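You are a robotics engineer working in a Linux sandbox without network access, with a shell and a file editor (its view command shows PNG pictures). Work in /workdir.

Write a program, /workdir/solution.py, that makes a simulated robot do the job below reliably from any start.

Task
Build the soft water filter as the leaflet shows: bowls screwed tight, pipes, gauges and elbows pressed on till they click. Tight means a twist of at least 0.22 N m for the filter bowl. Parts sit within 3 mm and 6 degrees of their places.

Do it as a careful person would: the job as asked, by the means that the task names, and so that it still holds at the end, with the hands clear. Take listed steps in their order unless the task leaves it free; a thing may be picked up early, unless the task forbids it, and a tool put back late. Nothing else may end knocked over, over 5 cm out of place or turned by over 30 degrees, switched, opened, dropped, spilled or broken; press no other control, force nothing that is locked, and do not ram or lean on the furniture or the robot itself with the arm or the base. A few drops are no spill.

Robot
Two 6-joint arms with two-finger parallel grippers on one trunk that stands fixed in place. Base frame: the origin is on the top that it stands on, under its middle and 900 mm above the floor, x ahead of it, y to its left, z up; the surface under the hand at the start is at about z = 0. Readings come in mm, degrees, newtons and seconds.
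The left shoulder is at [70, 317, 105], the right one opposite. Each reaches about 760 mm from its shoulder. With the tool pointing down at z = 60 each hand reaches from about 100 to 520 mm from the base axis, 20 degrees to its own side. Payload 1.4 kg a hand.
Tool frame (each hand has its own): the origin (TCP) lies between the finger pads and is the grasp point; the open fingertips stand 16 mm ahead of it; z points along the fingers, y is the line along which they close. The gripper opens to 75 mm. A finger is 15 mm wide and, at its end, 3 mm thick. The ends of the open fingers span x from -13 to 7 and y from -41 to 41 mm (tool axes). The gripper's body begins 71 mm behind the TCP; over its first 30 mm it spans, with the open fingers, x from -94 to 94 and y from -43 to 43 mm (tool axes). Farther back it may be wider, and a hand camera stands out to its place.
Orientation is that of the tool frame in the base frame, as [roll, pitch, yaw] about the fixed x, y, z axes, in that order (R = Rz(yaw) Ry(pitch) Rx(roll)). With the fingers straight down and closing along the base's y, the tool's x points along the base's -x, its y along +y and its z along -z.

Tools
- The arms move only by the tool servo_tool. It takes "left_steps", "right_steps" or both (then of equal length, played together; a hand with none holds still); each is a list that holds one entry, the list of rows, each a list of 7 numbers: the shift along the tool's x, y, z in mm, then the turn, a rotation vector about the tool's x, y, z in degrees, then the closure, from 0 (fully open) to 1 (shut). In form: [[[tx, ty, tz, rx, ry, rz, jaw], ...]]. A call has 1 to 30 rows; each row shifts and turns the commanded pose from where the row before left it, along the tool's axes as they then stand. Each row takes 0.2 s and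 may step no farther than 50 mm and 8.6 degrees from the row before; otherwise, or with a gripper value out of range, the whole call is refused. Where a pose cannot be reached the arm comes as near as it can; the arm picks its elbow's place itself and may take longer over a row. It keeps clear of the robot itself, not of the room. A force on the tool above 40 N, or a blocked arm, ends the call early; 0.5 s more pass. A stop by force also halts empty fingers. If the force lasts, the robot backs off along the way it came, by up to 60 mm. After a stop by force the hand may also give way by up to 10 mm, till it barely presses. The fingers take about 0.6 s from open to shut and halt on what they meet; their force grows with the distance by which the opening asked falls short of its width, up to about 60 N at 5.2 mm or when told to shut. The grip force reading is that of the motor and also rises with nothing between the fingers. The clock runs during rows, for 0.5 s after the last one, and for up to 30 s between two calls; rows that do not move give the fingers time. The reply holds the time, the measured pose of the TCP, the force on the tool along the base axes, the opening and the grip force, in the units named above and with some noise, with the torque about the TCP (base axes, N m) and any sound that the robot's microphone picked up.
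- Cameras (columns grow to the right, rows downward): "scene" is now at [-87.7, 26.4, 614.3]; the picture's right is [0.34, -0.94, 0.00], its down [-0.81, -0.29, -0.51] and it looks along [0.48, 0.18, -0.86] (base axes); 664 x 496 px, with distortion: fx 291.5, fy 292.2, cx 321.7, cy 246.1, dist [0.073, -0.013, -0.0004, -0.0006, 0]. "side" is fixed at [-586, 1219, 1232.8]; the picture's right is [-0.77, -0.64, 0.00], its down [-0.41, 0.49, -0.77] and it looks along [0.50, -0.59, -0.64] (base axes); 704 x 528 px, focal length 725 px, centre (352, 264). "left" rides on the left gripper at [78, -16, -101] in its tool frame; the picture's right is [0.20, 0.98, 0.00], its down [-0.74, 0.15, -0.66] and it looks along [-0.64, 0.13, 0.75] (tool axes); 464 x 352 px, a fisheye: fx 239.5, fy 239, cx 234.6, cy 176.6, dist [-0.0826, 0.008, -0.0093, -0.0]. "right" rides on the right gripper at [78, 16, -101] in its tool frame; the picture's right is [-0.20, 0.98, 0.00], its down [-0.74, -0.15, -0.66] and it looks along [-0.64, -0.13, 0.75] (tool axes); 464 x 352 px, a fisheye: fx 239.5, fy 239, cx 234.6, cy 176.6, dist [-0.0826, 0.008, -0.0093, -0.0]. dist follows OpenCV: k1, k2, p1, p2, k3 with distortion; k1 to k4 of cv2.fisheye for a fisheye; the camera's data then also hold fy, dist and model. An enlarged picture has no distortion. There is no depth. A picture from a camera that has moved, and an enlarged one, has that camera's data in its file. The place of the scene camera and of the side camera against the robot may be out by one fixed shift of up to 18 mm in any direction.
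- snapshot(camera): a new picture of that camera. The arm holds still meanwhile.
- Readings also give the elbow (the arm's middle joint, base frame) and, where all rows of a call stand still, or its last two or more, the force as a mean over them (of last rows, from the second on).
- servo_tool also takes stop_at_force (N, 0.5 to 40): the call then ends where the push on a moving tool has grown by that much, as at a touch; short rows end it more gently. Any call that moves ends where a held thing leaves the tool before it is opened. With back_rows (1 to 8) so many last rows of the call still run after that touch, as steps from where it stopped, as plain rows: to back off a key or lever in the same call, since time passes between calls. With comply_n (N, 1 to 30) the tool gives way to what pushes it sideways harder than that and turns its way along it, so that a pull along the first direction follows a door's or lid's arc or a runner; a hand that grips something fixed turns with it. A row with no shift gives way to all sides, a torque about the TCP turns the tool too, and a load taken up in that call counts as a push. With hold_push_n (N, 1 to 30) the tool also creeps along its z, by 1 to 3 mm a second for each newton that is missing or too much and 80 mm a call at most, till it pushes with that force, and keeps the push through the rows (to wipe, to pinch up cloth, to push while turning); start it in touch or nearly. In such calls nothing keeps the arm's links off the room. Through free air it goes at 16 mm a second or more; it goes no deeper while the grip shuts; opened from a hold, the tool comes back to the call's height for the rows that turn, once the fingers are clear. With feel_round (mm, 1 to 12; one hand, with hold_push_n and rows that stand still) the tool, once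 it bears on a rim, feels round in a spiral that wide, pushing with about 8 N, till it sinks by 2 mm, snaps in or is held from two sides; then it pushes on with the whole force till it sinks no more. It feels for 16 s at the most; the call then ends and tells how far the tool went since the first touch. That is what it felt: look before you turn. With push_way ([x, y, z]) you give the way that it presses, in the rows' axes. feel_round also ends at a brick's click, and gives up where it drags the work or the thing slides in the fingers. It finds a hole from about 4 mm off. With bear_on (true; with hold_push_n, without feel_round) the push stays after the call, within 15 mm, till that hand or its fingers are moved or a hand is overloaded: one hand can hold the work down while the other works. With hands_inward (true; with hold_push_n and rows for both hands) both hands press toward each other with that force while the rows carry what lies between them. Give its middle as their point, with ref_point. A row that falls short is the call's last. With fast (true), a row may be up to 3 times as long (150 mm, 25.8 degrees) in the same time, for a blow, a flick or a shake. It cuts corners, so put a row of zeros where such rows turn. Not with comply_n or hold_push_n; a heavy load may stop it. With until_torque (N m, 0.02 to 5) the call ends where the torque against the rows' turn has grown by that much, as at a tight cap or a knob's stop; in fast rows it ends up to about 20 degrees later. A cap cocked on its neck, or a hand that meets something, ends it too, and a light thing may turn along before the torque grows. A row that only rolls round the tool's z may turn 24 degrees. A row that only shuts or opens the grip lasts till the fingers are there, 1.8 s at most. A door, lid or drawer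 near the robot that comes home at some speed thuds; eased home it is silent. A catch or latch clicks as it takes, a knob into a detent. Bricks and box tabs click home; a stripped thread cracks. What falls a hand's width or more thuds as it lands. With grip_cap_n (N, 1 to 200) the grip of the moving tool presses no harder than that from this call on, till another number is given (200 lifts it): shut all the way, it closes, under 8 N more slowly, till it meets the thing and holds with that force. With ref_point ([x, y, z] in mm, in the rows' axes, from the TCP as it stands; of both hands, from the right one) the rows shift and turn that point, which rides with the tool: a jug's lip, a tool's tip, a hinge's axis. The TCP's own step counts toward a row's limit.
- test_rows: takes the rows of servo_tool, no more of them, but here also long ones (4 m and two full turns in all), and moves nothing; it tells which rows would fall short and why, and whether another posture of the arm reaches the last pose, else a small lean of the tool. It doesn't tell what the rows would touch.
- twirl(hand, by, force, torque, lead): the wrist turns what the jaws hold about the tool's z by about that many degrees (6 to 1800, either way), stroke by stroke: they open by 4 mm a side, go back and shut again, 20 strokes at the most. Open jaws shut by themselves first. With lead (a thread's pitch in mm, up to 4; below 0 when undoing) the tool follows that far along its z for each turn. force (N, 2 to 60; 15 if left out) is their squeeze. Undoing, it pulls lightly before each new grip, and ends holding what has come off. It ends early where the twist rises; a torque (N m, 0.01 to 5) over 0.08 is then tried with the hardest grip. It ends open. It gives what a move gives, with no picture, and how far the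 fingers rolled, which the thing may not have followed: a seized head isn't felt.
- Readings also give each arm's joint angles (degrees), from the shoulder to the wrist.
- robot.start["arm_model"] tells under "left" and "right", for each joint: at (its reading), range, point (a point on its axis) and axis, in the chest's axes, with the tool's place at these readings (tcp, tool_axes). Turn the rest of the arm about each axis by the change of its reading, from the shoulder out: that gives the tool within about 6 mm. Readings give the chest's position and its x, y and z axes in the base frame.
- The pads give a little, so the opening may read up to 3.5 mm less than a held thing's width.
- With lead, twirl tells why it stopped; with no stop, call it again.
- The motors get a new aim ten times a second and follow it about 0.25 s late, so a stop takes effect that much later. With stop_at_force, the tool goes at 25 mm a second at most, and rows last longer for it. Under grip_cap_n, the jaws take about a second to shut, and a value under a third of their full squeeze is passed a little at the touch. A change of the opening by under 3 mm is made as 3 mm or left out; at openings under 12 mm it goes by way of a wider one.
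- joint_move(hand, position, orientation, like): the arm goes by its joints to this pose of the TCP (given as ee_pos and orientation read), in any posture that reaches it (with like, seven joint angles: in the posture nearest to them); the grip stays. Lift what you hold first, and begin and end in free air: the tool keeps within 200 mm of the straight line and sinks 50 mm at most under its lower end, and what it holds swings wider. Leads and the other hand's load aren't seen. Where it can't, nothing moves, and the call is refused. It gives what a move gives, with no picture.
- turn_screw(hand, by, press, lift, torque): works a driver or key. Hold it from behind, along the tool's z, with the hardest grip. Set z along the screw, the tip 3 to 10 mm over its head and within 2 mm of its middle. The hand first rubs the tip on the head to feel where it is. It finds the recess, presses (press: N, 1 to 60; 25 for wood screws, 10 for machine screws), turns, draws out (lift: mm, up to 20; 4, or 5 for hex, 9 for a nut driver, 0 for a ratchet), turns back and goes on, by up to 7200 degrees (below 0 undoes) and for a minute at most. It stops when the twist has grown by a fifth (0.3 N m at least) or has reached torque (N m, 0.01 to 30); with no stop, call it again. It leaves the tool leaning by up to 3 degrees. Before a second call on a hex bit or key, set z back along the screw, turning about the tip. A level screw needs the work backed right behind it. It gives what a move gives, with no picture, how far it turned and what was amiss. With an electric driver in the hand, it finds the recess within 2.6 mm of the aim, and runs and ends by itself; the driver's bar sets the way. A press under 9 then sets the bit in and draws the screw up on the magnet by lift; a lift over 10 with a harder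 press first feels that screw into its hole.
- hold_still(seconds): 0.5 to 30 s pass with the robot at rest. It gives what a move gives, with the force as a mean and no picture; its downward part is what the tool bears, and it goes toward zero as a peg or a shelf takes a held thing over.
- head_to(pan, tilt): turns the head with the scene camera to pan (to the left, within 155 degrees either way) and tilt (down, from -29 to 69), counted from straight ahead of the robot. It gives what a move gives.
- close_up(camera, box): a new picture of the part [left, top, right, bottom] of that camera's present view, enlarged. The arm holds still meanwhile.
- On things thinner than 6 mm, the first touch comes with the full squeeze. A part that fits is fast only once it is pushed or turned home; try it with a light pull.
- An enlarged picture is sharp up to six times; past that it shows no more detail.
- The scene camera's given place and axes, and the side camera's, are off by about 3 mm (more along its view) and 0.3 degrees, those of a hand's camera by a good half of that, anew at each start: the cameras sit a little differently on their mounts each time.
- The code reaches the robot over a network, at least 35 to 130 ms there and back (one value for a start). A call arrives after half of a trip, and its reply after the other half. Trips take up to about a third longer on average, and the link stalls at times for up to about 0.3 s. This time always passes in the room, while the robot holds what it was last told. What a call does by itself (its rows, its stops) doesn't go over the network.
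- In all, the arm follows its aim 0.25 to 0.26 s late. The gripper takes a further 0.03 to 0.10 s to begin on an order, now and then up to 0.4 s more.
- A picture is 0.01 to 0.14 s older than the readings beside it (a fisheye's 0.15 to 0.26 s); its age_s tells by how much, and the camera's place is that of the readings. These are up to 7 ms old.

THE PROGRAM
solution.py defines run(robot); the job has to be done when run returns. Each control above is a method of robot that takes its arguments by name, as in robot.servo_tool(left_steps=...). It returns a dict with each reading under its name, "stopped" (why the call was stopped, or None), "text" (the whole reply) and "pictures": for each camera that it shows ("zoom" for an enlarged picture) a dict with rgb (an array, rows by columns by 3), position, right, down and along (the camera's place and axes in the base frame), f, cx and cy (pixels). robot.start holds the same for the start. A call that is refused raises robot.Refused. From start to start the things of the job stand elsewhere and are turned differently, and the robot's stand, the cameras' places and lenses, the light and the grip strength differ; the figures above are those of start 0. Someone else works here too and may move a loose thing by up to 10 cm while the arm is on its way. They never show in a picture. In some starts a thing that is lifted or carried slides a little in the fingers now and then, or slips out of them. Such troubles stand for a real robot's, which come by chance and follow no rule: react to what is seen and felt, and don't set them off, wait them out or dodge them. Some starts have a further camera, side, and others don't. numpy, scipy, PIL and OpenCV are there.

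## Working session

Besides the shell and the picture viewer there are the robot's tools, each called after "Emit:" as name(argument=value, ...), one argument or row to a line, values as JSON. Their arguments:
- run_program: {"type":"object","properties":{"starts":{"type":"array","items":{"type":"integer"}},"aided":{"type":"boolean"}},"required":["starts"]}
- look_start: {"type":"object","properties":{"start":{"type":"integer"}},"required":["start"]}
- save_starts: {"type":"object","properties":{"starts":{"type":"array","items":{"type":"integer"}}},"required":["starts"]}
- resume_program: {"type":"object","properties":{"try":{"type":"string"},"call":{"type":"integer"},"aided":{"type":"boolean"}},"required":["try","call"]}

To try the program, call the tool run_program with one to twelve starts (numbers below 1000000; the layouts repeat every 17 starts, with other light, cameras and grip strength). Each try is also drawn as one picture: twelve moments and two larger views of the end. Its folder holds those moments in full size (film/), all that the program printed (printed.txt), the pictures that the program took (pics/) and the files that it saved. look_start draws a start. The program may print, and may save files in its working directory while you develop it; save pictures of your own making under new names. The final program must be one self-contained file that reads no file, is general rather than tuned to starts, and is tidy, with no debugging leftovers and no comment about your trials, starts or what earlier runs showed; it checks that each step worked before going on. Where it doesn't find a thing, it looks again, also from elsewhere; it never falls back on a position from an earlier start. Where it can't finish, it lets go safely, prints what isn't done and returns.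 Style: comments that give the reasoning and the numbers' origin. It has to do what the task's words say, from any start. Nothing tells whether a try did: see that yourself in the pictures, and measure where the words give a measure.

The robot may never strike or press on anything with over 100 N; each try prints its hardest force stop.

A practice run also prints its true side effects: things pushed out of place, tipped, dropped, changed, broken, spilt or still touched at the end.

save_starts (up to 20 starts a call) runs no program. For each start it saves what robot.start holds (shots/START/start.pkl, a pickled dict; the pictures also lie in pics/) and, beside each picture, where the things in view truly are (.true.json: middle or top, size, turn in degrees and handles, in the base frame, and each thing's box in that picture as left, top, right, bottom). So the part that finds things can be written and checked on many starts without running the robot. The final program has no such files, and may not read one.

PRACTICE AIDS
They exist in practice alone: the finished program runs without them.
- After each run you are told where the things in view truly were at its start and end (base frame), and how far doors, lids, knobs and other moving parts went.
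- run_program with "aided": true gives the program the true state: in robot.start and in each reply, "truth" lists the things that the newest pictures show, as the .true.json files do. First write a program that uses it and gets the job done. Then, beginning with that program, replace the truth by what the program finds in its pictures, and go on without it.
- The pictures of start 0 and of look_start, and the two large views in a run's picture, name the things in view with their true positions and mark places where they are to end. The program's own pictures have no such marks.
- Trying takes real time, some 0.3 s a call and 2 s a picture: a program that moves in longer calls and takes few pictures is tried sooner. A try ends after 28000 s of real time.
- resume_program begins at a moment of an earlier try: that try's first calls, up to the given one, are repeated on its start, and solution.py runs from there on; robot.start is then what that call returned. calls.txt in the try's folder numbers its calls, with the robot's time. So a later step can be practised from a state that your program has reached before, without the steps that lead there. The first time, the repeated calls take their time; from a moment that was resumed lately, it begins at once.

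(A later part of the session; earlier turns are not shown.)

Emit:
run_program(
  starts=[76,77,78,79,80,81,82,83,84,85,86,87],
)

```text
start 76: the program ran to its end; ended at 1904 s after 1017 calls; force stops 0; side effects: none; picture: runs/037_start76/film.png
truly, at the start (base frame, mm): filter block middle [307.0, 188.0, 35.0], turned -90.0 degrees; sealing ring middle [312.0, -147.0, 19.0], turned -90.0 degrees; sediment cartridge middle [322.0, 488.0, 47.0], turned -90.0 degrees; sealing ring middle [312.0, -232.0, 19.0], turned -90.0 degrees; carbon cartridge middle [322.0, 573.0, 47.0], turned -90.0 degrees; sealing ring middle [412.0, -232.0, 19.0], turned -90.0 degrees; resin cartridge middle [322.0, 403.0, 47.0], turned -90.0 degrees; filter bowl middle [417.0, 403.0, 55.0], turned -90.0 degrees; filter bowl middle [417.0, 488.0, 55.0], turned -90.0 degrees; filter bowl middle [417.0, 573.0, 55.0], turned -90.0 degrees; inlet elbow middle [222.0, 565.0, 26.0], turned -90.0 degrees; outlet elbow middle [222.0, -230.0, 26.0], turned -90.0 degrees; pressure gauge middle [222.0, 488.0, 27.0], turned -90.0 degrees; link pipe middle [222.0, 410.0, 25.0], turned -90.0 degrees; pressure gauge middle [222.0, -152.0, 27.0], turned -90.0 degrees; link pipe middle [412.0, -142.0, 25.0], turned -90.0 degrees
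truly, at the end (base frame, mm): filter block middle [307.0, 189.0, 35.0], turned -90.0 degrees; sealing ring middle [339.0, 278.0, 42.0], turned -14.0 degrees; sediment cartridge middle [339.0, 278.0, 77.0], turned -135.0 degrees; sealing ring middle [340.0, 188.0, 42.0], turned -59.0 degrees; carbon cartridge middle [339.0, 188.0, 77.0], turned -121.0 degrees; sealing ring middle [338.0, 99.0, 42.0], turned -14.0 degrees; resin cartridge middle [339.0, 98.0, 77.0], turned -150.0 degrees; filter bowl middle [339.0, 99.0, 90.0], turned -113.0 degrees; filter bowl middle [339.0, 189.0, 90.0], turned -113.0 degrees; filter bowl middle [339.0, 279.0, 90.0], turned -165.0 degrees; inlet elbow middle [261.0, 336.0, 56.0], turned -90.0 degrees; outlet elbow middle [261.0, 41.0, 56.0], turned -89.0 degrees; pressure gauge middle [261.0, 91.0, 57.0], turned -90.0 degrees; link pipe middle [261.0, 233.0, 55.0], turned -90.0 degrees; pressure gauge middle [261.0, 287.0, 57.0], turned -90.0 degrees; link pipe middle [261.0, 145.0, 55.0], turned -90.0 degrees
outlet elbow: the right arm was stopped: stopped in row 13 (right hand): the held thing left the tool; the commanded pose is now the measured one
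The filter is built.
cpu 397

start 77: the program ran to its end; ended at 1977 s after 1111 calls; force stops 0; side effects: none; picture: runs/037_start77/film.png
truly, at the start (base frame, mm): filter block middle [327.0, 187.0, 35.0], turned -89.0 degrees; sealing ring middle [334.0, -148.0, 19.0], turned -89.0 degrees; sediment cartridge middle [339.0, 487.0, 47.0], turned -89.0 degrees; sealing ring middle [335.0, -233.0, 19.0], turned -89.0 degrees; carbon cartridge middle [338.0, 572.0, 47.0], turned -89.0 degrees; sealing ring middle [435.0, -232.0, 19.0], turned -89.0 degrees; resin cartridge middle [340.0, 402.0, 47.0], turned -89.0 degrees; filter bowl middle [435.0, 403.0, 55.0], turned -89.0 degrees; filter bowl middle [434.0, 488.0, 55.0], turned -89.0 degrees; filter bowl middle [433.0, 573.0, 55.0], turned -89.0 degrees; inlet elbow middle [238.0, 564.0, 26.0], turned -89.0 degrees; outlet elbow middle [245.0, -231.0, 26.0], turned -89.0 degrees; pressure gauge middle [239.0, 486.0, 27.0], turned -89.0 degrees; link pipe middle [240.0, 408.0, 25.0], turned -89.0 degrees; pressure gauge middle [245.0, -154.0, 27.0], turned -89.0 degrees; link pipe middle [434.0, -142.0, 25.0], turned -89.0 degrees
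truly, at the end (base frame, mm): filter block middle [327.0, 187.0, 35.0], turned -90.0 degrees; sealing ring middle [358.0, 279.0, 42.0], turned -29.0 degrees; sediment cartridge middle [359.0, 277.0, 77.0], turned -119.0 degrees; sealing ring middle [360.0, 187.0, 42.0], turned -56.0 degrees; carbon cartridge middle [359.0, 187.0, 77.0], turned -104.0 degrees; sealing ring middle [361.0, 97.0, 42.0], turned -16.0 degrees; resin cartridge middle [360.0, 97.0, 77.0], turned -135.0 degrees; filter bowl middle [360.0, 98.0, 90.0], turned -120.0 degrees; filter bowl middle [359.0, 188.0, 90.0], turned -113.0 degrees; filter bowl middle [359.0, 278.0, 90.0], turned -144.0 degrees; inlet elbow middle [280.0, 334.0, 56.0], turned -90.0 degrees; outlet elbow middle [283.0, 39.0, 56.0], turned -89.0 degrees; pressure gauge middle [282.0, 89.0, 57.0], turned -90.0 degrees; link pipe middle [281.0, 231.0, 55.0], turned -90.0 degrees; pressure gauge middle [281.0, 285.0, 57.0], turned -91.0 degrees; link pipe middle [282.0, 143.0, 55.0], turned -89.0 degrees
The filter is built.
cpu 379

start 78: the program ran to its end; ended at 1877 s after 988 calls; force stops 0; side effects: none; picture: runs/037_start78/film.png
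truly, at the start (base frame, mm): filter block middle [308.0, 189.0, 35.0], turned -91.0 degrees; sealing ring middle [305.0, -146.0, 19.0], turned -91.0 degrees; sediment cartridge middle [330.0, 488.0, 47.0], turned -91.0 degrees; sealing ring middle [303.0, -231.0, 19.0], turned -91.0 degrees; carbon cartridge middle [333.0, 573.0, 47.0], turned -91.0 degrees; sealing ring middle [403.0, -234.0, 19.0], turned -91.0 degrees; resin cartridge middle [328.0, 403.0, 47.0], turned -91.0 degrees; filter bowl middle [423.0, 401.0, 55.0], turned -91.0 degrees; filter bowl middle [425.0, 486.0, 55.0], turned -91.0 degrees; filter bowl middle [427.0, 571.0, 55.0], turned -91.0 degrees; inlet elbow middle [232.0, 568.0, 26.0], turned -91.0 degrees; outlet elbow middle [213.0, -227.0, 26.0], turned -91.0 degrees; pressure gauge middle [231.0, 491.0, 27.0], turned -91.0 degrees; link pipe middle [229.0, 413.0, 25.0], turned -91.0 degrees; pressure gauge middle [215.0, -149.0, 27.0], turned -91.0 degrees; link pipe middle [405.0, -144.0, 25.0], turned -91.0 degrees
truly, at the end (base frame, mm): filter block middle [309.0, 190.0, 35.0], turned -91.0 degrees; sealing ring middle [343.0, 280.0, 42.0], turned -16.0 degrees; sediment cartridge middle [342.0, 279.0, 77.0], turned -121.0 degrees; sealing ring middle [341.0, 190.0, 42.0], turned -73.0 degrees; carbon cartridge middle [340.0, 189.0, 77.0], turned -106.0 degrees; sealing ring middle [337.0, 99.0, 42.0], turned -16.0 degrees; resin cartridge middle [338.0, 99.0, 77.0], turned -137.0 degrees; filter bowl middle [338.0, 99.0, 90.0], turned -130.0 degrees; filter bowl middle [341.0, 189.0, 90.0], turned -118.0 degrees; filter bowl middle [343.0, 279.0, 90.0], turned -137.0 degrees; inlet elbow middle [266.0, 338.0, 56.0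], turned -91.0 degrees; outlet elbow middle [259.0, 43.0, 56.0], turned -91.0 degrees; pressure gauge middle [260.0, 93.0, 57.0], turned -90.0 degrees; link pipe middle [264.0, 235.0, 55.0], turned -92.0 degrees; pressure gauge middle [265.0, 289.0, 57.0], turned -91.0 degrees; link pipe middle [262.0, 147.0, 55.0], turned -91.0 degrees
resin bowl: the bowl is not where it was
The filter is built.
cpu 403

start 79: the program ran to its end; ended at 1863 s after 998 calls; force stops 0; side effects: none; picture: runs/037_start79/film.png
truly, at the start (base frame, mm): filter block middle [335.0, 180.0, 35.0], turned -90.0 degrees; sealing ring middle [340.0, -155.0, 19.0], turned -90.0 degrees; sediment cartridge middle [350.0, 480.0, 47.0], turned -90.0 degrees; sealing ring middle [340.0, -240.0, 19.0], turned -90.0 degrees; carbon cartridge middle [350.0, 565.0, 47.0], turned -90.0 degrees; sealing ring middle [440.0, -240.0, 19.0], turned -90.0 degrees; resin cartridge middle [350.0, 395.0, 47.0], turned -90.0 degrees; filter bowl middle [445.0, 395.0, 55.0], turned -90.0 degrees; filter bowl middle [445.0, 480.0, 55.0], turned -90.0 degrees; filter bowl middle [445.0, 565.0, 55.0], turned -90.0 degrees; inlet elbow middle [250.0, 558.0, 26.0], turned -90.0 degrees; outlet elbow middle [250.0, -238.0, 26.0], turned -90.0 degrees; pressure gauge middle [250.0, 480.0, 27.0], turned -90.0 degrees; link pipe middle [250.0, 402.0, 25.0], turned -90.0 degrees; pressure gauge middle [250.0, -160.0, 27.0], turned -90.0 degrees; link pipe middle [440.0, -150.0, 25.0], turned -90.0 degrees
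truly, at the end (base frame, mm): filter block middle [335.0, 181.0, 35.0], turned -90.0 degrees; sealing ring middle [366.0, 271.0, 42.0], turned -12.0 degrees; sediment cartridge middle [367.0, 271.0, 77.0], turned -135.0 degrees; sealing ring middle [367.0, 180.0, 42.0], turned -30.0 degrees; carbon cartridge middle [367.0, 181.0, 77.0], turned -105.0 degrees; sealing ring middle [366.0, 91.0, 42.0], turned -17.0 degrees; resin cartridge middle [366.0, 90.0, 77.0], turned -150.0 degrees; filter bowl middle [367.0, 181.0, 90.0], turned -115.0 degrees; filter bowl middle [367.0, 91.0, 90.0], turned -116.0 degrees; filter bowl middle [367.0, 271.0, 90.0], turned -131.0 degrees; inlet elbow middle [289.0, 328.0, 56.0], turned -90.0 degrees; outlet elbow middle [289.0, 33.0, 56.0], turned -89.0 degrees; pressure gauge middle [289.0, 83.0, 57.0], turned -90.0 degrees; link pipe middle [289.0, 225.0, 55.0], turned -90.0 degrees; pressure gauge middle [289.0, 279.0, 57.0], turned -90.0 degrees; link pipe middle [289.0, 137.0, 55.0], turned -90.0 degrees
The filter is built.
cpu 382

start 80: the program ran to its end; ended at 1946 s after 1091 calls; force stops 0; side effects: none; picture: runs/037_start80/film.png
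truly, at the start (base frame, mm): filter block middle [318.0, 188.0, 35.0], turned -91.0 degrees; sealing ring middle [314.0, -147.0, 19.0], turned -91.0 degrees; sediment cartridge middle [340.0, 488.0, 47.0], turned -91.0 degrees; sealing ring middle [312.0, -232.0, 19.0], turned -91.0 degrees; carbon cartridge middle [342.0, 573.0, 47.0], turned -91.0 degrees; sealing ring middle [412.0, -234.0, 19.0], turned -91.0 degrees; resin cartridge middle [338.0, 403.0, 47.0], turned -91.0 degrees; filter bowl middle [433.0, 400.0, 55.0], turned -91.0 degrees; filter bowl middle [435.0, 485.0, 55.0], turned -91.0 degrees; filter bowl middle [437.0, 570.0, 55.0], turned -91.0 degrees; inlet elbow middle [242.0, 567.0, 26.0], turned -91.0 degrees; outlet elbow middle [222.0, -227.0, 26.0], turned -91.0 degrees; pressure gauge middle [240.0, 490.0, 27.0], turned -91.0 degrees; link pipe middle [238.0, 412.0, 25.0], turned -91.0 degrees; pressure gauge middle [224.0, -150.0, 27.0], turned -91.0 degrees; link pipe middle [415.0, -144.0, 25.0], turned -91.0 degrees
truly, at the end (base frame, mm): filter block middle [318.0, 189.0, 35.0], turned -91.0 degrees; sealing ring middle [352.0, 279.0, 42.0], turned -25.0 degrees; sediment cartridge middle [351.0, 278.0, 77.0], turned -121.0 degrees; sealing ring middle [350.0, 188.0, 42.0], turned -61.0 degrees; carbon cartridge middle [349.0, 188.0, 77.0], turned -107.0 degrees; sealing ring middle [346.0, 98.0, 42.0], turned -18.0 degrees; resin cartridge middle [348.0, 98.0, 77.0], turned -137.0 degrees; filter bowl middle [347.0, 98.0, 90.0], turned -117.0 degrees; filter bowl middle [350.0, 188.0, 90.0], turned -117.0 degrees; filter bowl middle [352.0, 278.0, 90.0], turned -132.0 degrees; inlet elbow middle [275.0, 337.0, 56.0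], turned -92.0 degrees; outlet elbow middle [268.0, 43.0, 56.0], turned -91.0 degrees; pressure gauge middle [269.0, 92.0, 57.0], turned -90.0 degrees; link pipe middle [273.0, 234.0, 55.0], turned -91.0 degrees; pressure gauge middle [274.0, 288.0, 57.0], turned -93.0 degrees; link pipe middle [271.0, 146.0, 55.0], turned -91.0 degrees
The filter is built.
cpu 394

start 81: the program ran to its end; ended at 1987 s after 1057 calls; force stops 0; side effects: none; picture: runs/037_start81/film.png
truly, at the start (base frame, mm): filter block middle [287.0, 182.0, 35.0], turned -89.0 degrees; sealing ring middle [297.0, -153.0, 19.0], turned -89.0 degrees; sediment cartridge middle [298.0, 482.0, 47.0], turned -89.0 degrees; sealing ring middle [298.0, -238.0, 19.0], turned -89.0 degrees; carbon cartridge middle [296.0, 567.0, 47.0], turned -89.0 degrees; sealing ring middle [398.0, -236.0, 19.0], turned -89.0 degrees; resin cartridge middle [299.0, 397.0, 47.0], turned -89.0 degrees; filter bowl middle [394.0, 399.0, 55.0], turned -89.0 degrees; filter bowl middle [393.0, 484.0, 55.0], turned -89.0 degrees; filter bowl middle [391.0, 569.0, 55.0], turned -89.0 degrees; inlet elbow middle [196.0, 558.0, 26.0], turned -89.0 degrees; outlet elbow middle [208.0, -237.0, 26.0], turned -89.0 degrees; pressure gauge middle [198.0, 481.0, 27.0], turned -89.0 degrees; link pipe middle [199.0, 403.0, 25.0], turned -89.0 degrees; pressure gauge middle [207.0, -159.0, 27.0], turned -89.0 degrees; link pipe middle [397.0, -146.0, 25.0], turned -89.0 degrees
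truly, at the end (base frame, mm): filter block middle [287.0, 183.0, 35.0], turned -89.0 degrees; sealing ring middle [317.0, 274.0, 42.0], turned -22.0 degrees; sediment cartridge middle [317.0, 274.0, 77.0], turned -134.0 degrees; sealing ring middle [320.0, 183.0, 42.0], turned -46.0 degrees; carbon cartridge middle [320.0, 183.0, 77.0], turned -119.0 degrees; sealing ring middle [320.0, 93.0, 42.0], turned -13.0 degrees; resin cartridge middle [321.0, 94.0, 77.0], turned -164.0 degrees; filter bowl middle [321.0, 93.0, 90.0], turned -134.0 degrees; filter bowl middle [319.0, 183.0, 90.0], turned -119.0 degrees; filter bowl middle [318.0, 273.0, 90.0], turned -156.0 degrees; inlet elbow middle [239.0, 330.0, 56.0], turned -89.0 degrees; outlet elbow middle [244.0, 35.0, 56.0], turned -89.0 degrees; pressure gauge middle [243.0, 84.0, 57.0], turned -89.0 degrees; link pipe middle [241.0, 226.0, 55.0], turned -89.0 degrees; pressure gauge middle [240.0, 280.0, 57.0], turned -91.0 degrees; link pipe middle [242.0, 138.0, 55.0], turned -89.0 degrees
The filter is built.
cpu 389

start 82: the program ran to its end; ended at 2063 s after 1159 calls; force stops 0; side effects: none; picture: runs/037_start82/film.png
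truly, at the start (base frame, mm): filter block middle [335.0, 180.0, 35.0], turned -90.0 degrees; sealing ring middle [340.0, -155.0, 19.0], turned -90.0 degrees; sediment cartridge middle [350.0, 480.0, 47.0], turned -90.0 degrees; sealing ring middle [340.0, -240.0, 19.0], turned -90.0 degrees; carbon cartridge middle [350.0, 565.0, 47.0], turned -90.0 degrees; sealing ring middle [440.0, -240.0, 19.0], turned -90.0 degrees; resin cartridge middle [350.0, 395.0, 47.0], turned -90.0 degrees; filter bowl middle [445.0, 395.0, 55.0], turned -90.0 degrees; filter bowl middle [445.0, 480.0, 55.0], turned -90.0 degrees; filter bowl middle [445.0, 565.0, 55.0], turned -90.0 degrees; inlet elbow middle [250.0, 558.0, 26.0], turned -90.0 degrees; outlet elbow middle [250.0, -238.0, 26.0], turned -90.0 degrees; pressure gauge middle [250.0, 480.0, 27.0], turned -90.0 degrees; link pipe middle [250.0, 402.0, 25.0], turned -90.0 degrees; pressure gauge middle [250.0, -160.0, 27.0], turned -90.0 degrees; link pipe middle [440.0, -150.0, 25.0], turned -90.0 degrees
truly, at the end (base frame, mm): filter block middle [336.0, 180.0, 35.0], turned -90.0 degrees; sealing ring middle [367.0, 271.0, 42.0], turned -16.0 degrees; sediment cartridge middle [368.0, 270.0, 77.0], turned -120.0 degrees; sealing ring middle [368.0, 180.0, 42.0], turned -46.0 degrees; carbon cartridge middle [367.0, 181.0, 77.0], turned -105.0 degrees; sealing ring middle [367.0, 90.0, 42.0], turned -14.0 degrees; resin cartridge middle [367.0, 90.0, 77.0], turned -136.0 degrees; filter bowl middle [368.0, 180.0, 90.0], turned -116.0 degrees; filter bowl middle [368.0, 90.0, 90.0], turned -112.0 degrees; filter bowl middle [368.0, 270.0, 90.0], turned -131.0 degrees; inlet elbow middle [290.0, 328.0, 56.0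], turned -90.0 degrees; outlet elbow middle [289.0, 33.0, 56.0], turned -90.0 degrees; pressure gauge middle [290.0, 82.0, 57.0], turned -90.0 degrees; link pipe middle [290.0, 224.0, 55.0], turned -90.0 degrees; pressure gauge middle [290.0, 278.0, 57.0], turned -91.0 degrees; link pipe middle [290.0, 136.0, 55.0], turned -90.0 degrees
truly, parts that move: starch trigger turns from 0 (shut) to 20 (open) degrees: -0 at the start, -0 to -0 on the way, -0 at the end
The filter is built.
cpu 390

start 83: the program ran to its end; ended at 1879 s after 1031 calls; force stops 0; side effects: none; picture: runs/037_start83/film.png
truly, at the start (base frame, mm): filter block middle [335.0, 180.0, 35.0], turned -90.0 degrees; sealing ring middle [340.0, -155.0, 19.0], turned -90.0 degrees; sediment cartridge middle [350.0, 480.0, 47.0], turned -90.0 degrees; sealing ring middle [340.0, -240.0, 19.0], turned -90.0 degrees; carbon cartridge middle [350.0, 565.0, 47.0], turned -90.0 degrees; sealing ring middle [440.0, -240.0, 19.0], turned -90.0 degrees; resin cartridge middle [350.0, 395.0, 47.0], turned -90.0 degrees; filter bowl middle [445.0, 395.0, 55.0], turned -90.0 degrees; filter bowl middle [445.0, 480.0, 55.0], turned -90.0 degrees; filter bowl middle [445.0, 565.0, 55.0], turned -90.0 degrees; inlet elbow middle [250.0, 558.0, 26.0], turned -90.0 degrees; outlet elbow middle [250.0, -238.0, 26.0], turned -90.0 degrees; pressure gauge middle [250.0, 480.0, 27.0], turned -90.0 degrees; link pipe middle [250.0, 402.0, 25.0], turned -90.0 degrees; pressure gauge middle [250.0, -160.0, 27.0], turned -90.0 degrees; link pipe middle [440.0, -150.0, 25.0], turned -90.0 degrees
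truly, at the end (base frame, mm): filter block middle [335.0, 181.0, 35.0], turned -90.0 degrees; sealing ring middle [366.0, 272.0, 42.0], turned -18.0 degrees; sediment cartridge middle [367.0, 271.0, 77.0], turned -135.0 degrees; sealing ring middle [367.0, 180.0, 42.0], turned -47.0 degrees; carbon cartridge middle [366.0, 181.0, 77.0], turned -120.0 degrees; sealing ring middle [365.0, 91.0, 42.0], turned -15.0 degrees; resin cartridge middle [366.0, 91.0, 77.0], turned -150.0 degrees; filter bowl middle [366.0, 91.0, 90.0], turned -127.0 degrees; filter bowl middle [367.0, 181.0, 90.0], turned -120.0 degrees; filter bowl middle [367.0, 271.0, 90.0], turned -163.0 degrees; inlet elbow middle [289.0, 328.0, 56.0], turned -90.0 degrees; outlet elbow middle [288.0, 33.0, 56.0], turned -90.0 degrees; pressure gauge middle [288.0, 83.0, 57.0], turned -90.0 degrees; link pipe middle [289.0, 225.0, 55.0], turned -90.0 degrees; pressure gauge middle [289.0, 279.0, 57.0], turned -90.0 degrees; link pipe middle [289.0, 137.0, 55.0], turned -90.0 degrees
The filter is built.
cpu 374

start 84: the program ran to its end; ended at 1912 s after 1047 calls; force stops 0; side effects: none; picture: runs/037_start84/film.png
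truly, at the start (base frame, mm): filter block middle [300.0, 187.0, 35.0], turned -92.0 degrees; sealing ring middle [295.0, -148.0, 19.0], turned -92.0 degrees; sediment cartridge middle [324.0, 486.0, 47.0], turned -92.0 degrees; sealing ring middle [292.0, -233.0, 19.0], turned -92.0 degrees; carbon cartridge middle [327.0, 571.0, 47.0], turned -92.0 degrees; sealing ring middle [392.0, -236.0, 19.0], turned -92.0 degrees; resin cartridge middle [321.0, 401.0, 47.0], turned -92.0 degrees; filter bowl middle [416.0, 398.0, 55.0], turned -92.0 degrees; filter bowl middle [419.0, 483.0, 55.0], turned -92.0 degrees; filter bowl middle [422.0, 568.0, 55.0], turned -92.0 degrees; inlet elbow middle [227.0, 567.0, 26.0], turned -92.0 degrees; outlet elbow middle [202.0, -228.0, 26.0], turned -92.0 degrees; pressure gauge middle [224.0, 489.0, 27.0], turned -92.0 degrees; link pipe middle [222.0, 411.0, 25.0], turned -92.0 degrees; pressure gauge middle [204.0, -150.0, 27.0], turned -92.0 degrees; link pipe middle [395.0, -146.0, 25.0], turned -92.0 degrees
truly, at the end (base frame, mm): filter block middle [300.0, 187.0, 35.0], turned -92.0 degrees; sealing ring middle [335.0, 276.0, 42.0], turned -16.0 degrees; sediment cartridge middle [335.0, 276.0, 77.0], turned -122.0 degrees; sealing ring middle [333.0, 186.0, 42.0], turned -73.0 degrees; carbon cartridge middle [332.0, 187.0, 77.0], turned -107.0 degrees; sealing ring middle [329.0, 96.0, 42.0], turned -24.0 degrees; resin cartridge middle [329.0, 97.0, 77.0], turned -152.0 degrees; filter bowl middle [332.0, 186.0, 90.0], turned -115.0 degrees; filter bowl middle [330.0, 96.0, 90.0], turned -116.0 degrees; filter bowl middle [335.0, 276.0, 90.0], turned -132.0 degrees; inlet elbow middle [259.0, 336.0, 56.0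], turned -92.0 degrees; outlet elbow middle [250.0, 41.0, 56.0], turned -91.0 degrees; pressure gauge middle [252.0, 91.0, 57.0], turned -92.0 degrees; link pipe middle [256.0, 233.0, 55.0], turned -91.0 degrees; pressure gauge middle [258.0, 287.0, 57.0], turned -91.0 degrees; link pipe middle [253.0, 145.0, 55.0], turned -92.0 degrees
The filter is built.
cpu 378

start 85: the program ran to its end; ended at 1901 s after 1025 calls; force stops 0; side effects: none; picture: runs/037_start85/film.png
truly, at the start (base frame, mm): filter block middle [301.0, 186.0, 35.0], turned -89.0 degrees; sealing ring middle [312.0, -148.0, 19.0], turned -89.0 degrees; sediment cartridge middle [310.0, 487.0, 47.0], turned -89.0 degrees; sealing ring middle [313.0, -233.0, 19.0], turned -89.0 degrees; carbon cartridge middle [308.0, 572.0, 47.0], turned -89.0 degrees; sealing ring middle [413.0, -232.0, 19.0], turned -89.0 degrees; resin cartridge middle [312.0, 402.0, 47.0], turned -89.0 degrees; filter bowl middle [407.0, 403.0, 55.0], turned -89.0 degrees; filter bowl middle [405.0, 488.0, 55.0], turned -89.0 degrees; filter bowl middle [403.0, 573.0, 55.0], turned -89.0 degrees; inlet elbow middle [209.0, 562.0, 26.0], turned -89.0 degrees; outlet elbow middle [223.0, -233.0, 26.0], turned -89.0 degrees; pressure gauge middle [210.0, 485.0, 27.0], turned -89.0 degrees; link pipe middle [211.0, 407.0, 25.0], turned -89.0 degrees; pressure gauge middle [222.0, -155.0, 27.0], turned -89.0 degrees; link pipe middle [412.0, -142.0, 25.0], turned -89.0 degrees
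truly, at the end (base frame, mm): filter block middle [301.0, 187.0, 35.0], turned -89.0 degrees; sealing ring middle [331.0, 279.0, 42.0], turned -24.0 degrees; sediment cartridge middle [331.0, 277.0, 77.0], turned -119.0 degrees; sealing ring middle [334.0, 187.0, 42.0], turned -56.0 degrees; carbon cartridge middle [332.0, 187.0, 77.0], turned -120.0 degrees; sealing ring middle [335.0, 96.0, 42.0], turned -15.0 degrees; resin cartridge middle [334.0, 97.0, 77.0], turned -149.0 degrees; filter bowl middle [333.0, 187.0, 90.0], turned -115.0 degrees; filter bowl middle [334.0, 97.0, 90.0], turned -115.0 degrees; filter bowl middle [332.0, 277.0, 90.0], turned -129.0 degrees; inlet elbow middle [253.0, 333.0, 56.0], turned -89.0 degrees; outlet elbow middle [257.0, 39.0, 56.0], turned -89.0 degrees; pressure gauge middle [257.0, 88.0, 57.0], turned -89.0 degrees; link pipe middle [254.0, 230.0, 55.0], turned -89.0 degrees; pressure gauge middle [253.0, 284.0, 57.0], turned -89.0 degrees; link pipe middle [256.0, 142.0, 55.0], turned -89.0 degrees
The filter is built.
cpu 393

start 86: the program ran to its end; ended at 1988 s after 1061 calls; force stops 0; side effects: none; picture: runs/037_start86/film.png
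truly, at the start (base frame, mm): filter block middle [331.0, 182.0, 35.0], turned -90.0 degrees; sealing ring middle [335.0, -153.0, 19.0], turned -90.0 degrees; sediment cartridge middle [346.0, 482.0, 47.0], turned -90.0 degrees; sealing ring middle [335.0, -238.0, 19.0], turned -90.0 degrees; carbon cartridge middle [346.0, 567.0, 47.0], turned -90.0 degrees; sealing ring middle [435.0, -238.0, 19.0], turned -90.0 degrees; resin cartridge middle [346.0, 397.0, 47.0], turned -90.0 degrees; filter bowl middle [441.0, 397.0, 55.0], turned -90.0 degrees; filter bowl middle [441.0, 482.0, 55.0], turned -90.0 degrees; filter bowl middle [441.0, 567.0, 55.0], turned -90.0 degrees; inlet elbow middle [246.0, 560.0, 26.0], turned -90.0 degrees; outlet elbow middle [245.0, -235.0, 26.0], turned -90.0 degrees; pressure gauge middle [246.0, 482.0, 27.0], turned -90.0 degrees; link pipe middle [246.0, 404.0, 25.0], turned -90.0 degrees; pressure gauge middle [245.0, -158.0, 27.0], turned -90.0 degrees; link pipe middle [435.0, -148.0, 25.0], turned -90.0 degrees
truly, at the end (base frame, mm): filter block middle [331.0, 183.0, 35.0], turned -90.0 degrees; sealing ring middle [361.0, 274.0, 42.0], turned -27.0 degrees; sediment cartridge middle [363.0, 273.0, 77.0], turned -135.0 degrees; sealing ring middle [363.0, 183.0, 42.0], turned -56.0 degrees; carbon cartridge middle [362.0, 183.0, 77.0], turned -120.0 degrees; sealing ring middle [361.0, 93.0, 42.0], turned -16.0 degrees; resin cartridge middle [362.0, 93.0, 77.0], turned -150.0 degrees; filter bowl middle [362.0, 93.0, 90.0], turned -133.0 degrees; filter bowl middle [363.0, 183.0, 90.0], turned -117.0 degrees; filter bowl middle [363.0, 273.0, 90.0], turned -141.0 degrees; inlet elbow middle [285.0, 331.0, 56.0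], turned -90.0 degrees; outlet elbow middle [284.0, 36.0, 56.0], turned -90.0 degrees; pressure gauge middle [284.0, 85.0, 57.0], turned -89.0 degrees; link pipe middle [285.0, 227.0, 55.0], turned -90.0 degrees; pressure gauge middle [285.0, 281.0, 57.0], turned -91.0 degrees; link pipe middle [285.0, 139.0, 55.0], turned 90.0 degrees
second link pipe: the right arm was stopped: stopped in row 8 (right hand): the held thing left the tool; the commanded pose is now the measured one
The filter is built.
cpu 408

start 87: the program ran to its end; ended at 1978 s after 1138 calls; force stops 0; side effects: none; picture: runs/037_start87/film.png
truly, at the start (base frame, mm): filter block middle [326.0, 192.0, 35.0], turned -90.0 degrees; sealing ring middle [330.0, -143.0, 19.0], turned -90.0 degrees; sediment cartridge middle [343.0, 492.0, 47.0], turned -90.0 degrees; sealing ring middle [329.0, -228.0, 19.0], turned -90.0 degrees; carbon cartridge middle [343.0, 577.0, 47.0], turned -90.0 degrees; sealing ring middle [429.0, -228.0, 19.0], turned -90.0 degrees; resin cartridge middle [342.0, 407.0, 47.0], turned -90.0 degrees; filter bowl middle [437.0, 407.0, 55.0], turned -90.0 degrees; filter bowl middle [438.0, 492.0, 55.0], turned -90.0 degrees; filter bowl middle [438.0, 577.0, 55.0], turned -90.0 degrees; inlet elbow middle [243.0, 570.0, 26.0], turned -90.0 degrees; outlet elbow middle [239.0, -225.0, 26.0], turned -90.0 degrees; pressure gauge middle [243.0, 493.0, 27.0], turned -90.0 degrees; link pipe middle [242.0, 415.0, 25.0], turned -90.0 degrees; pressure gauge middle [240.0, -147.0, 27.0], turned -90.0 degrees; link pipe middle [430.0, -138.0, 25.0], turned -90.0 degrees
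truly, at the end (base frame, mm): filter block middle [326.0, 193.0, 35.0], turned -90.0 degrees; sealing ring middle [358.0, 283.0, 42.0], turned -14.0 degrees; sediment cartridge middle [359.0, 283.0, 77.0], turned -120.0 degrees; sealing ring middle [359.0, 192.0, 42.0], turned -60.0 degrees; carbon cartridge middle [357.0, 193.0, 77.0], turned -106.0 degrees; sealing ring middle [357.0, 102.0, 42.0], turned -18.0 degrees; resin cartridge middle [357.0, 102.0, 77.0], turned -135.0 degrees; filter bowl middle [358.0, 193.0, 90.0], turned -115.0 degrees; filter bowl middle [357.0, 103.0, 90.0], turned -117.0 degrees; filter bowl middle [358.0, 283.0, 90.0], turned -136.0 degrees; inlet elbow middle [281.0, 341.0, 56.0], turned -91.0 degrees; outlet elbow middle [279.0, 46.0, 56.0], turned -90.0 degrees; pressure gauge middle [279.0, 95.0, 57.0], turned -91.0 degrees; link pipe middle [280.0, 237.0, 55.0], turned -90.0 degrees; pressure gauge middle [281.0, 291.0, 57.0], turned -92.0 degrees; link pipe middle [280.0, 149.0, 55.0], turned -90.0 degrees
The filter is built.
cpu 407
```

```bash
cd /workdir; ls; ls dev; cat dev/release.py
```

```text
__pycache__
dev
m.png
m1.png
m2.png
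pics
runs
shots
solution.py
start0
__pycache__
_all.py
b.sh
ba.pkl
ba.py
ba2.pkl
ba2.py
ba3.py
base.py
crops.py
dims.py
e1.py
e10.py
e11.py
e12.py
e13.py
e2.py
e3.py
e4.py
e5.py
e6.py
e7.py
e8.py
e9.py
err1.pkl
err1.py
err2.py
err3.py
foot.pkl
g_old.txt
kin.py
lag.pkl
lg.py
lib.py
mont.py
release.py
sh.py
src
src_030
src_034
src_ctx10
src_ctx3
src_ctx4
src_ctx5
src_ctx6
src_ctx7
src_ctx9
sub.py
t1.py
t10.py
t11.py
t12.py
t13.py
t14.py
t15.py
t16.py
t17.py
t18.py
t19.py
t2.py
t20.py
t21.py
t22.py
t23.py
t24.py
t25.py
t26.py
t27.py
t28.py
t29.py
t3.py
t30.py
t31.py
t32.py
t33.py
t34.py
t35.py
t36.py
t37.py
t4.py
t40.py
t41.py
t42.py
t43.py
t44.py
t45.py
t46.py
t47.py
t48.py
t49.py
t5.py
t50.py
t6.py
t7.py
t8.py
t9.py
tools.py
tr.sh
wrap.py
x1.py
x2.py
x3.py
x4.py
x5.py
"""Builds the final solution.py: the sources without the dev tracing."""
import glob, re, ast, sys
text=''.join(open(f).read() for f in sorted(glob.glob('/workdir/dev/src/*.py')))
lines=[l for l in text.split('\n') if not re.match(r'\s*(trace|checkpoint)\(',l)]
text='\n'.join(lines).rstrip('\n')+'\n'
assert not re.search(r'(?<![.])trace[(]|checkpoint',text)
tree=ast.parse(text)
# unused locals, names and attributes
for fn in ast.walk(tree):
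    if isinstance(fn,ast.FunctionDef):
        st={n.id for n in ast.walk(fn) if isinstance(n,ast.Name) and isinstance(n.ctx,ast.Store)}|{a.arg for a in fn.args.args}
        ld={n.id for n in ast.walk(fn) if isinstance(n,ast.Name) and isinstance(n.ctx,ast.Load)}
        for n in st-ld-{'self'}:
            if not n.startswith('_'): print('unused',fn.name,n)
loads={n.id for n in ast.walk(tree) if isinstance(n,ast.Name) and isinstance(n.ctx,ast.Load)}|{n.attr for n in ast.walk(tree) if isinstance(n,ast.Attribute) and isinstance(n.ctx,ast.Load)}
for n in ast.walk(tree):
    if isinstance(n,(ast.FunctionDef,ast.ClassDef)) and n.name not in loads and not n.name.startswith('__') and n.name!='run': print('never used',n.name)
    if isinstance(n,ast.Attribute) and isinstance(n.ctx,ast.Store) and n.attr not in loads and n.attr!='__dict__': print('attr never read',n.attr)
    if isinstance(n,ast.Name) and isinstance(n.ctx,ast.Store) and n.id not in loads and not n.id.startswith('_'): print('name never read',n.id)
import builtins
defined={n.id for n in ast.walk(tree) if isinstance(n,ast.Name) and isinstance(n.ctx,ast.Store)}|{n.name for n in ast.walk(tree) if isinstance(n,(ast.FunctionDef,ast.ClassDef,ast.ExceptHandler))}|{a.arg for n in ast.walk(tree) if isinstance(n,ast.arguments) for a in n.args+n.kwonlyargs+[x for x in (n.vararg,n.kwarg) if x]}|{(a.asname or a.name) for n in ast.walk(tree) if isinstance(n,(ast.Import,ast.ImportFrom)) for a in n.names}|set(dir(builtins))
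for n in ast.walk(tree):
    if isinstance(n,ast.Name) and n.id not in defined: print('undefined',n.id,n.lineno)
for i,l in enumerate(text.split('\n')):
    if len(l)>120: print('long',i+1,len(l))
open(sys.argv[1] if len(sys.argv)>1 else '/workdir/solution.py','w').write(text); print(len(text.split('\n')),'lines')
```

```bash
cd /workdir; cp -r dev/src dev/src_037; ls runs | tail -15; ls runs/037_start82; cat dev/tr.sh; cd dev; python3 release.py /tmp/rel.py
```

```text
036_start3
036_start6
036_start8
037_start76
037_start77
037_start78
037_start79
037_start80
037_start81
037_start82
037_start83
037_start84
037_start85
037_start86
037_start87
calls.txt
ck_carbon_bowl.pkl
ck_carbon_cartridge.pkl
ck_carbon_sealing_ring.pkl
ck_first_link_pipe.pkl
ck_inlet_elbow.pkl
ck_inlet_gauge.pkl
ck_outlet_elbow.pkl
ck_outlet_gauge.pkl
ck_resin_bowl.pkl
ck_resin_cartridge.pkl
ck_resin_sealing_ring.pkl
ck_second_link_pipe.pkl
ck_sediment_bowl.pkl
ck_sediment_cartridge.pkl
ck_sediment_sealing_ring.pkl
film
film.png
fits.pkl
log.pkl
pics
printed.txt
solution.py
trace.txt
#!/bin/bash
# tr.sh RUN START [from] [to]
f=$(ls -d /workdir/runs/$(printf %03d $1)_start$2)/trace.txt
grep -v '^ *[0-9]* ~' $f | awk -v a=${3:-0} -v b=${4:-99999} '($1+0>=a && $1+0<=b) || $1+0==0' | grep -v "None \[.stops so far" | cut -c1-200
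2276 lines
```

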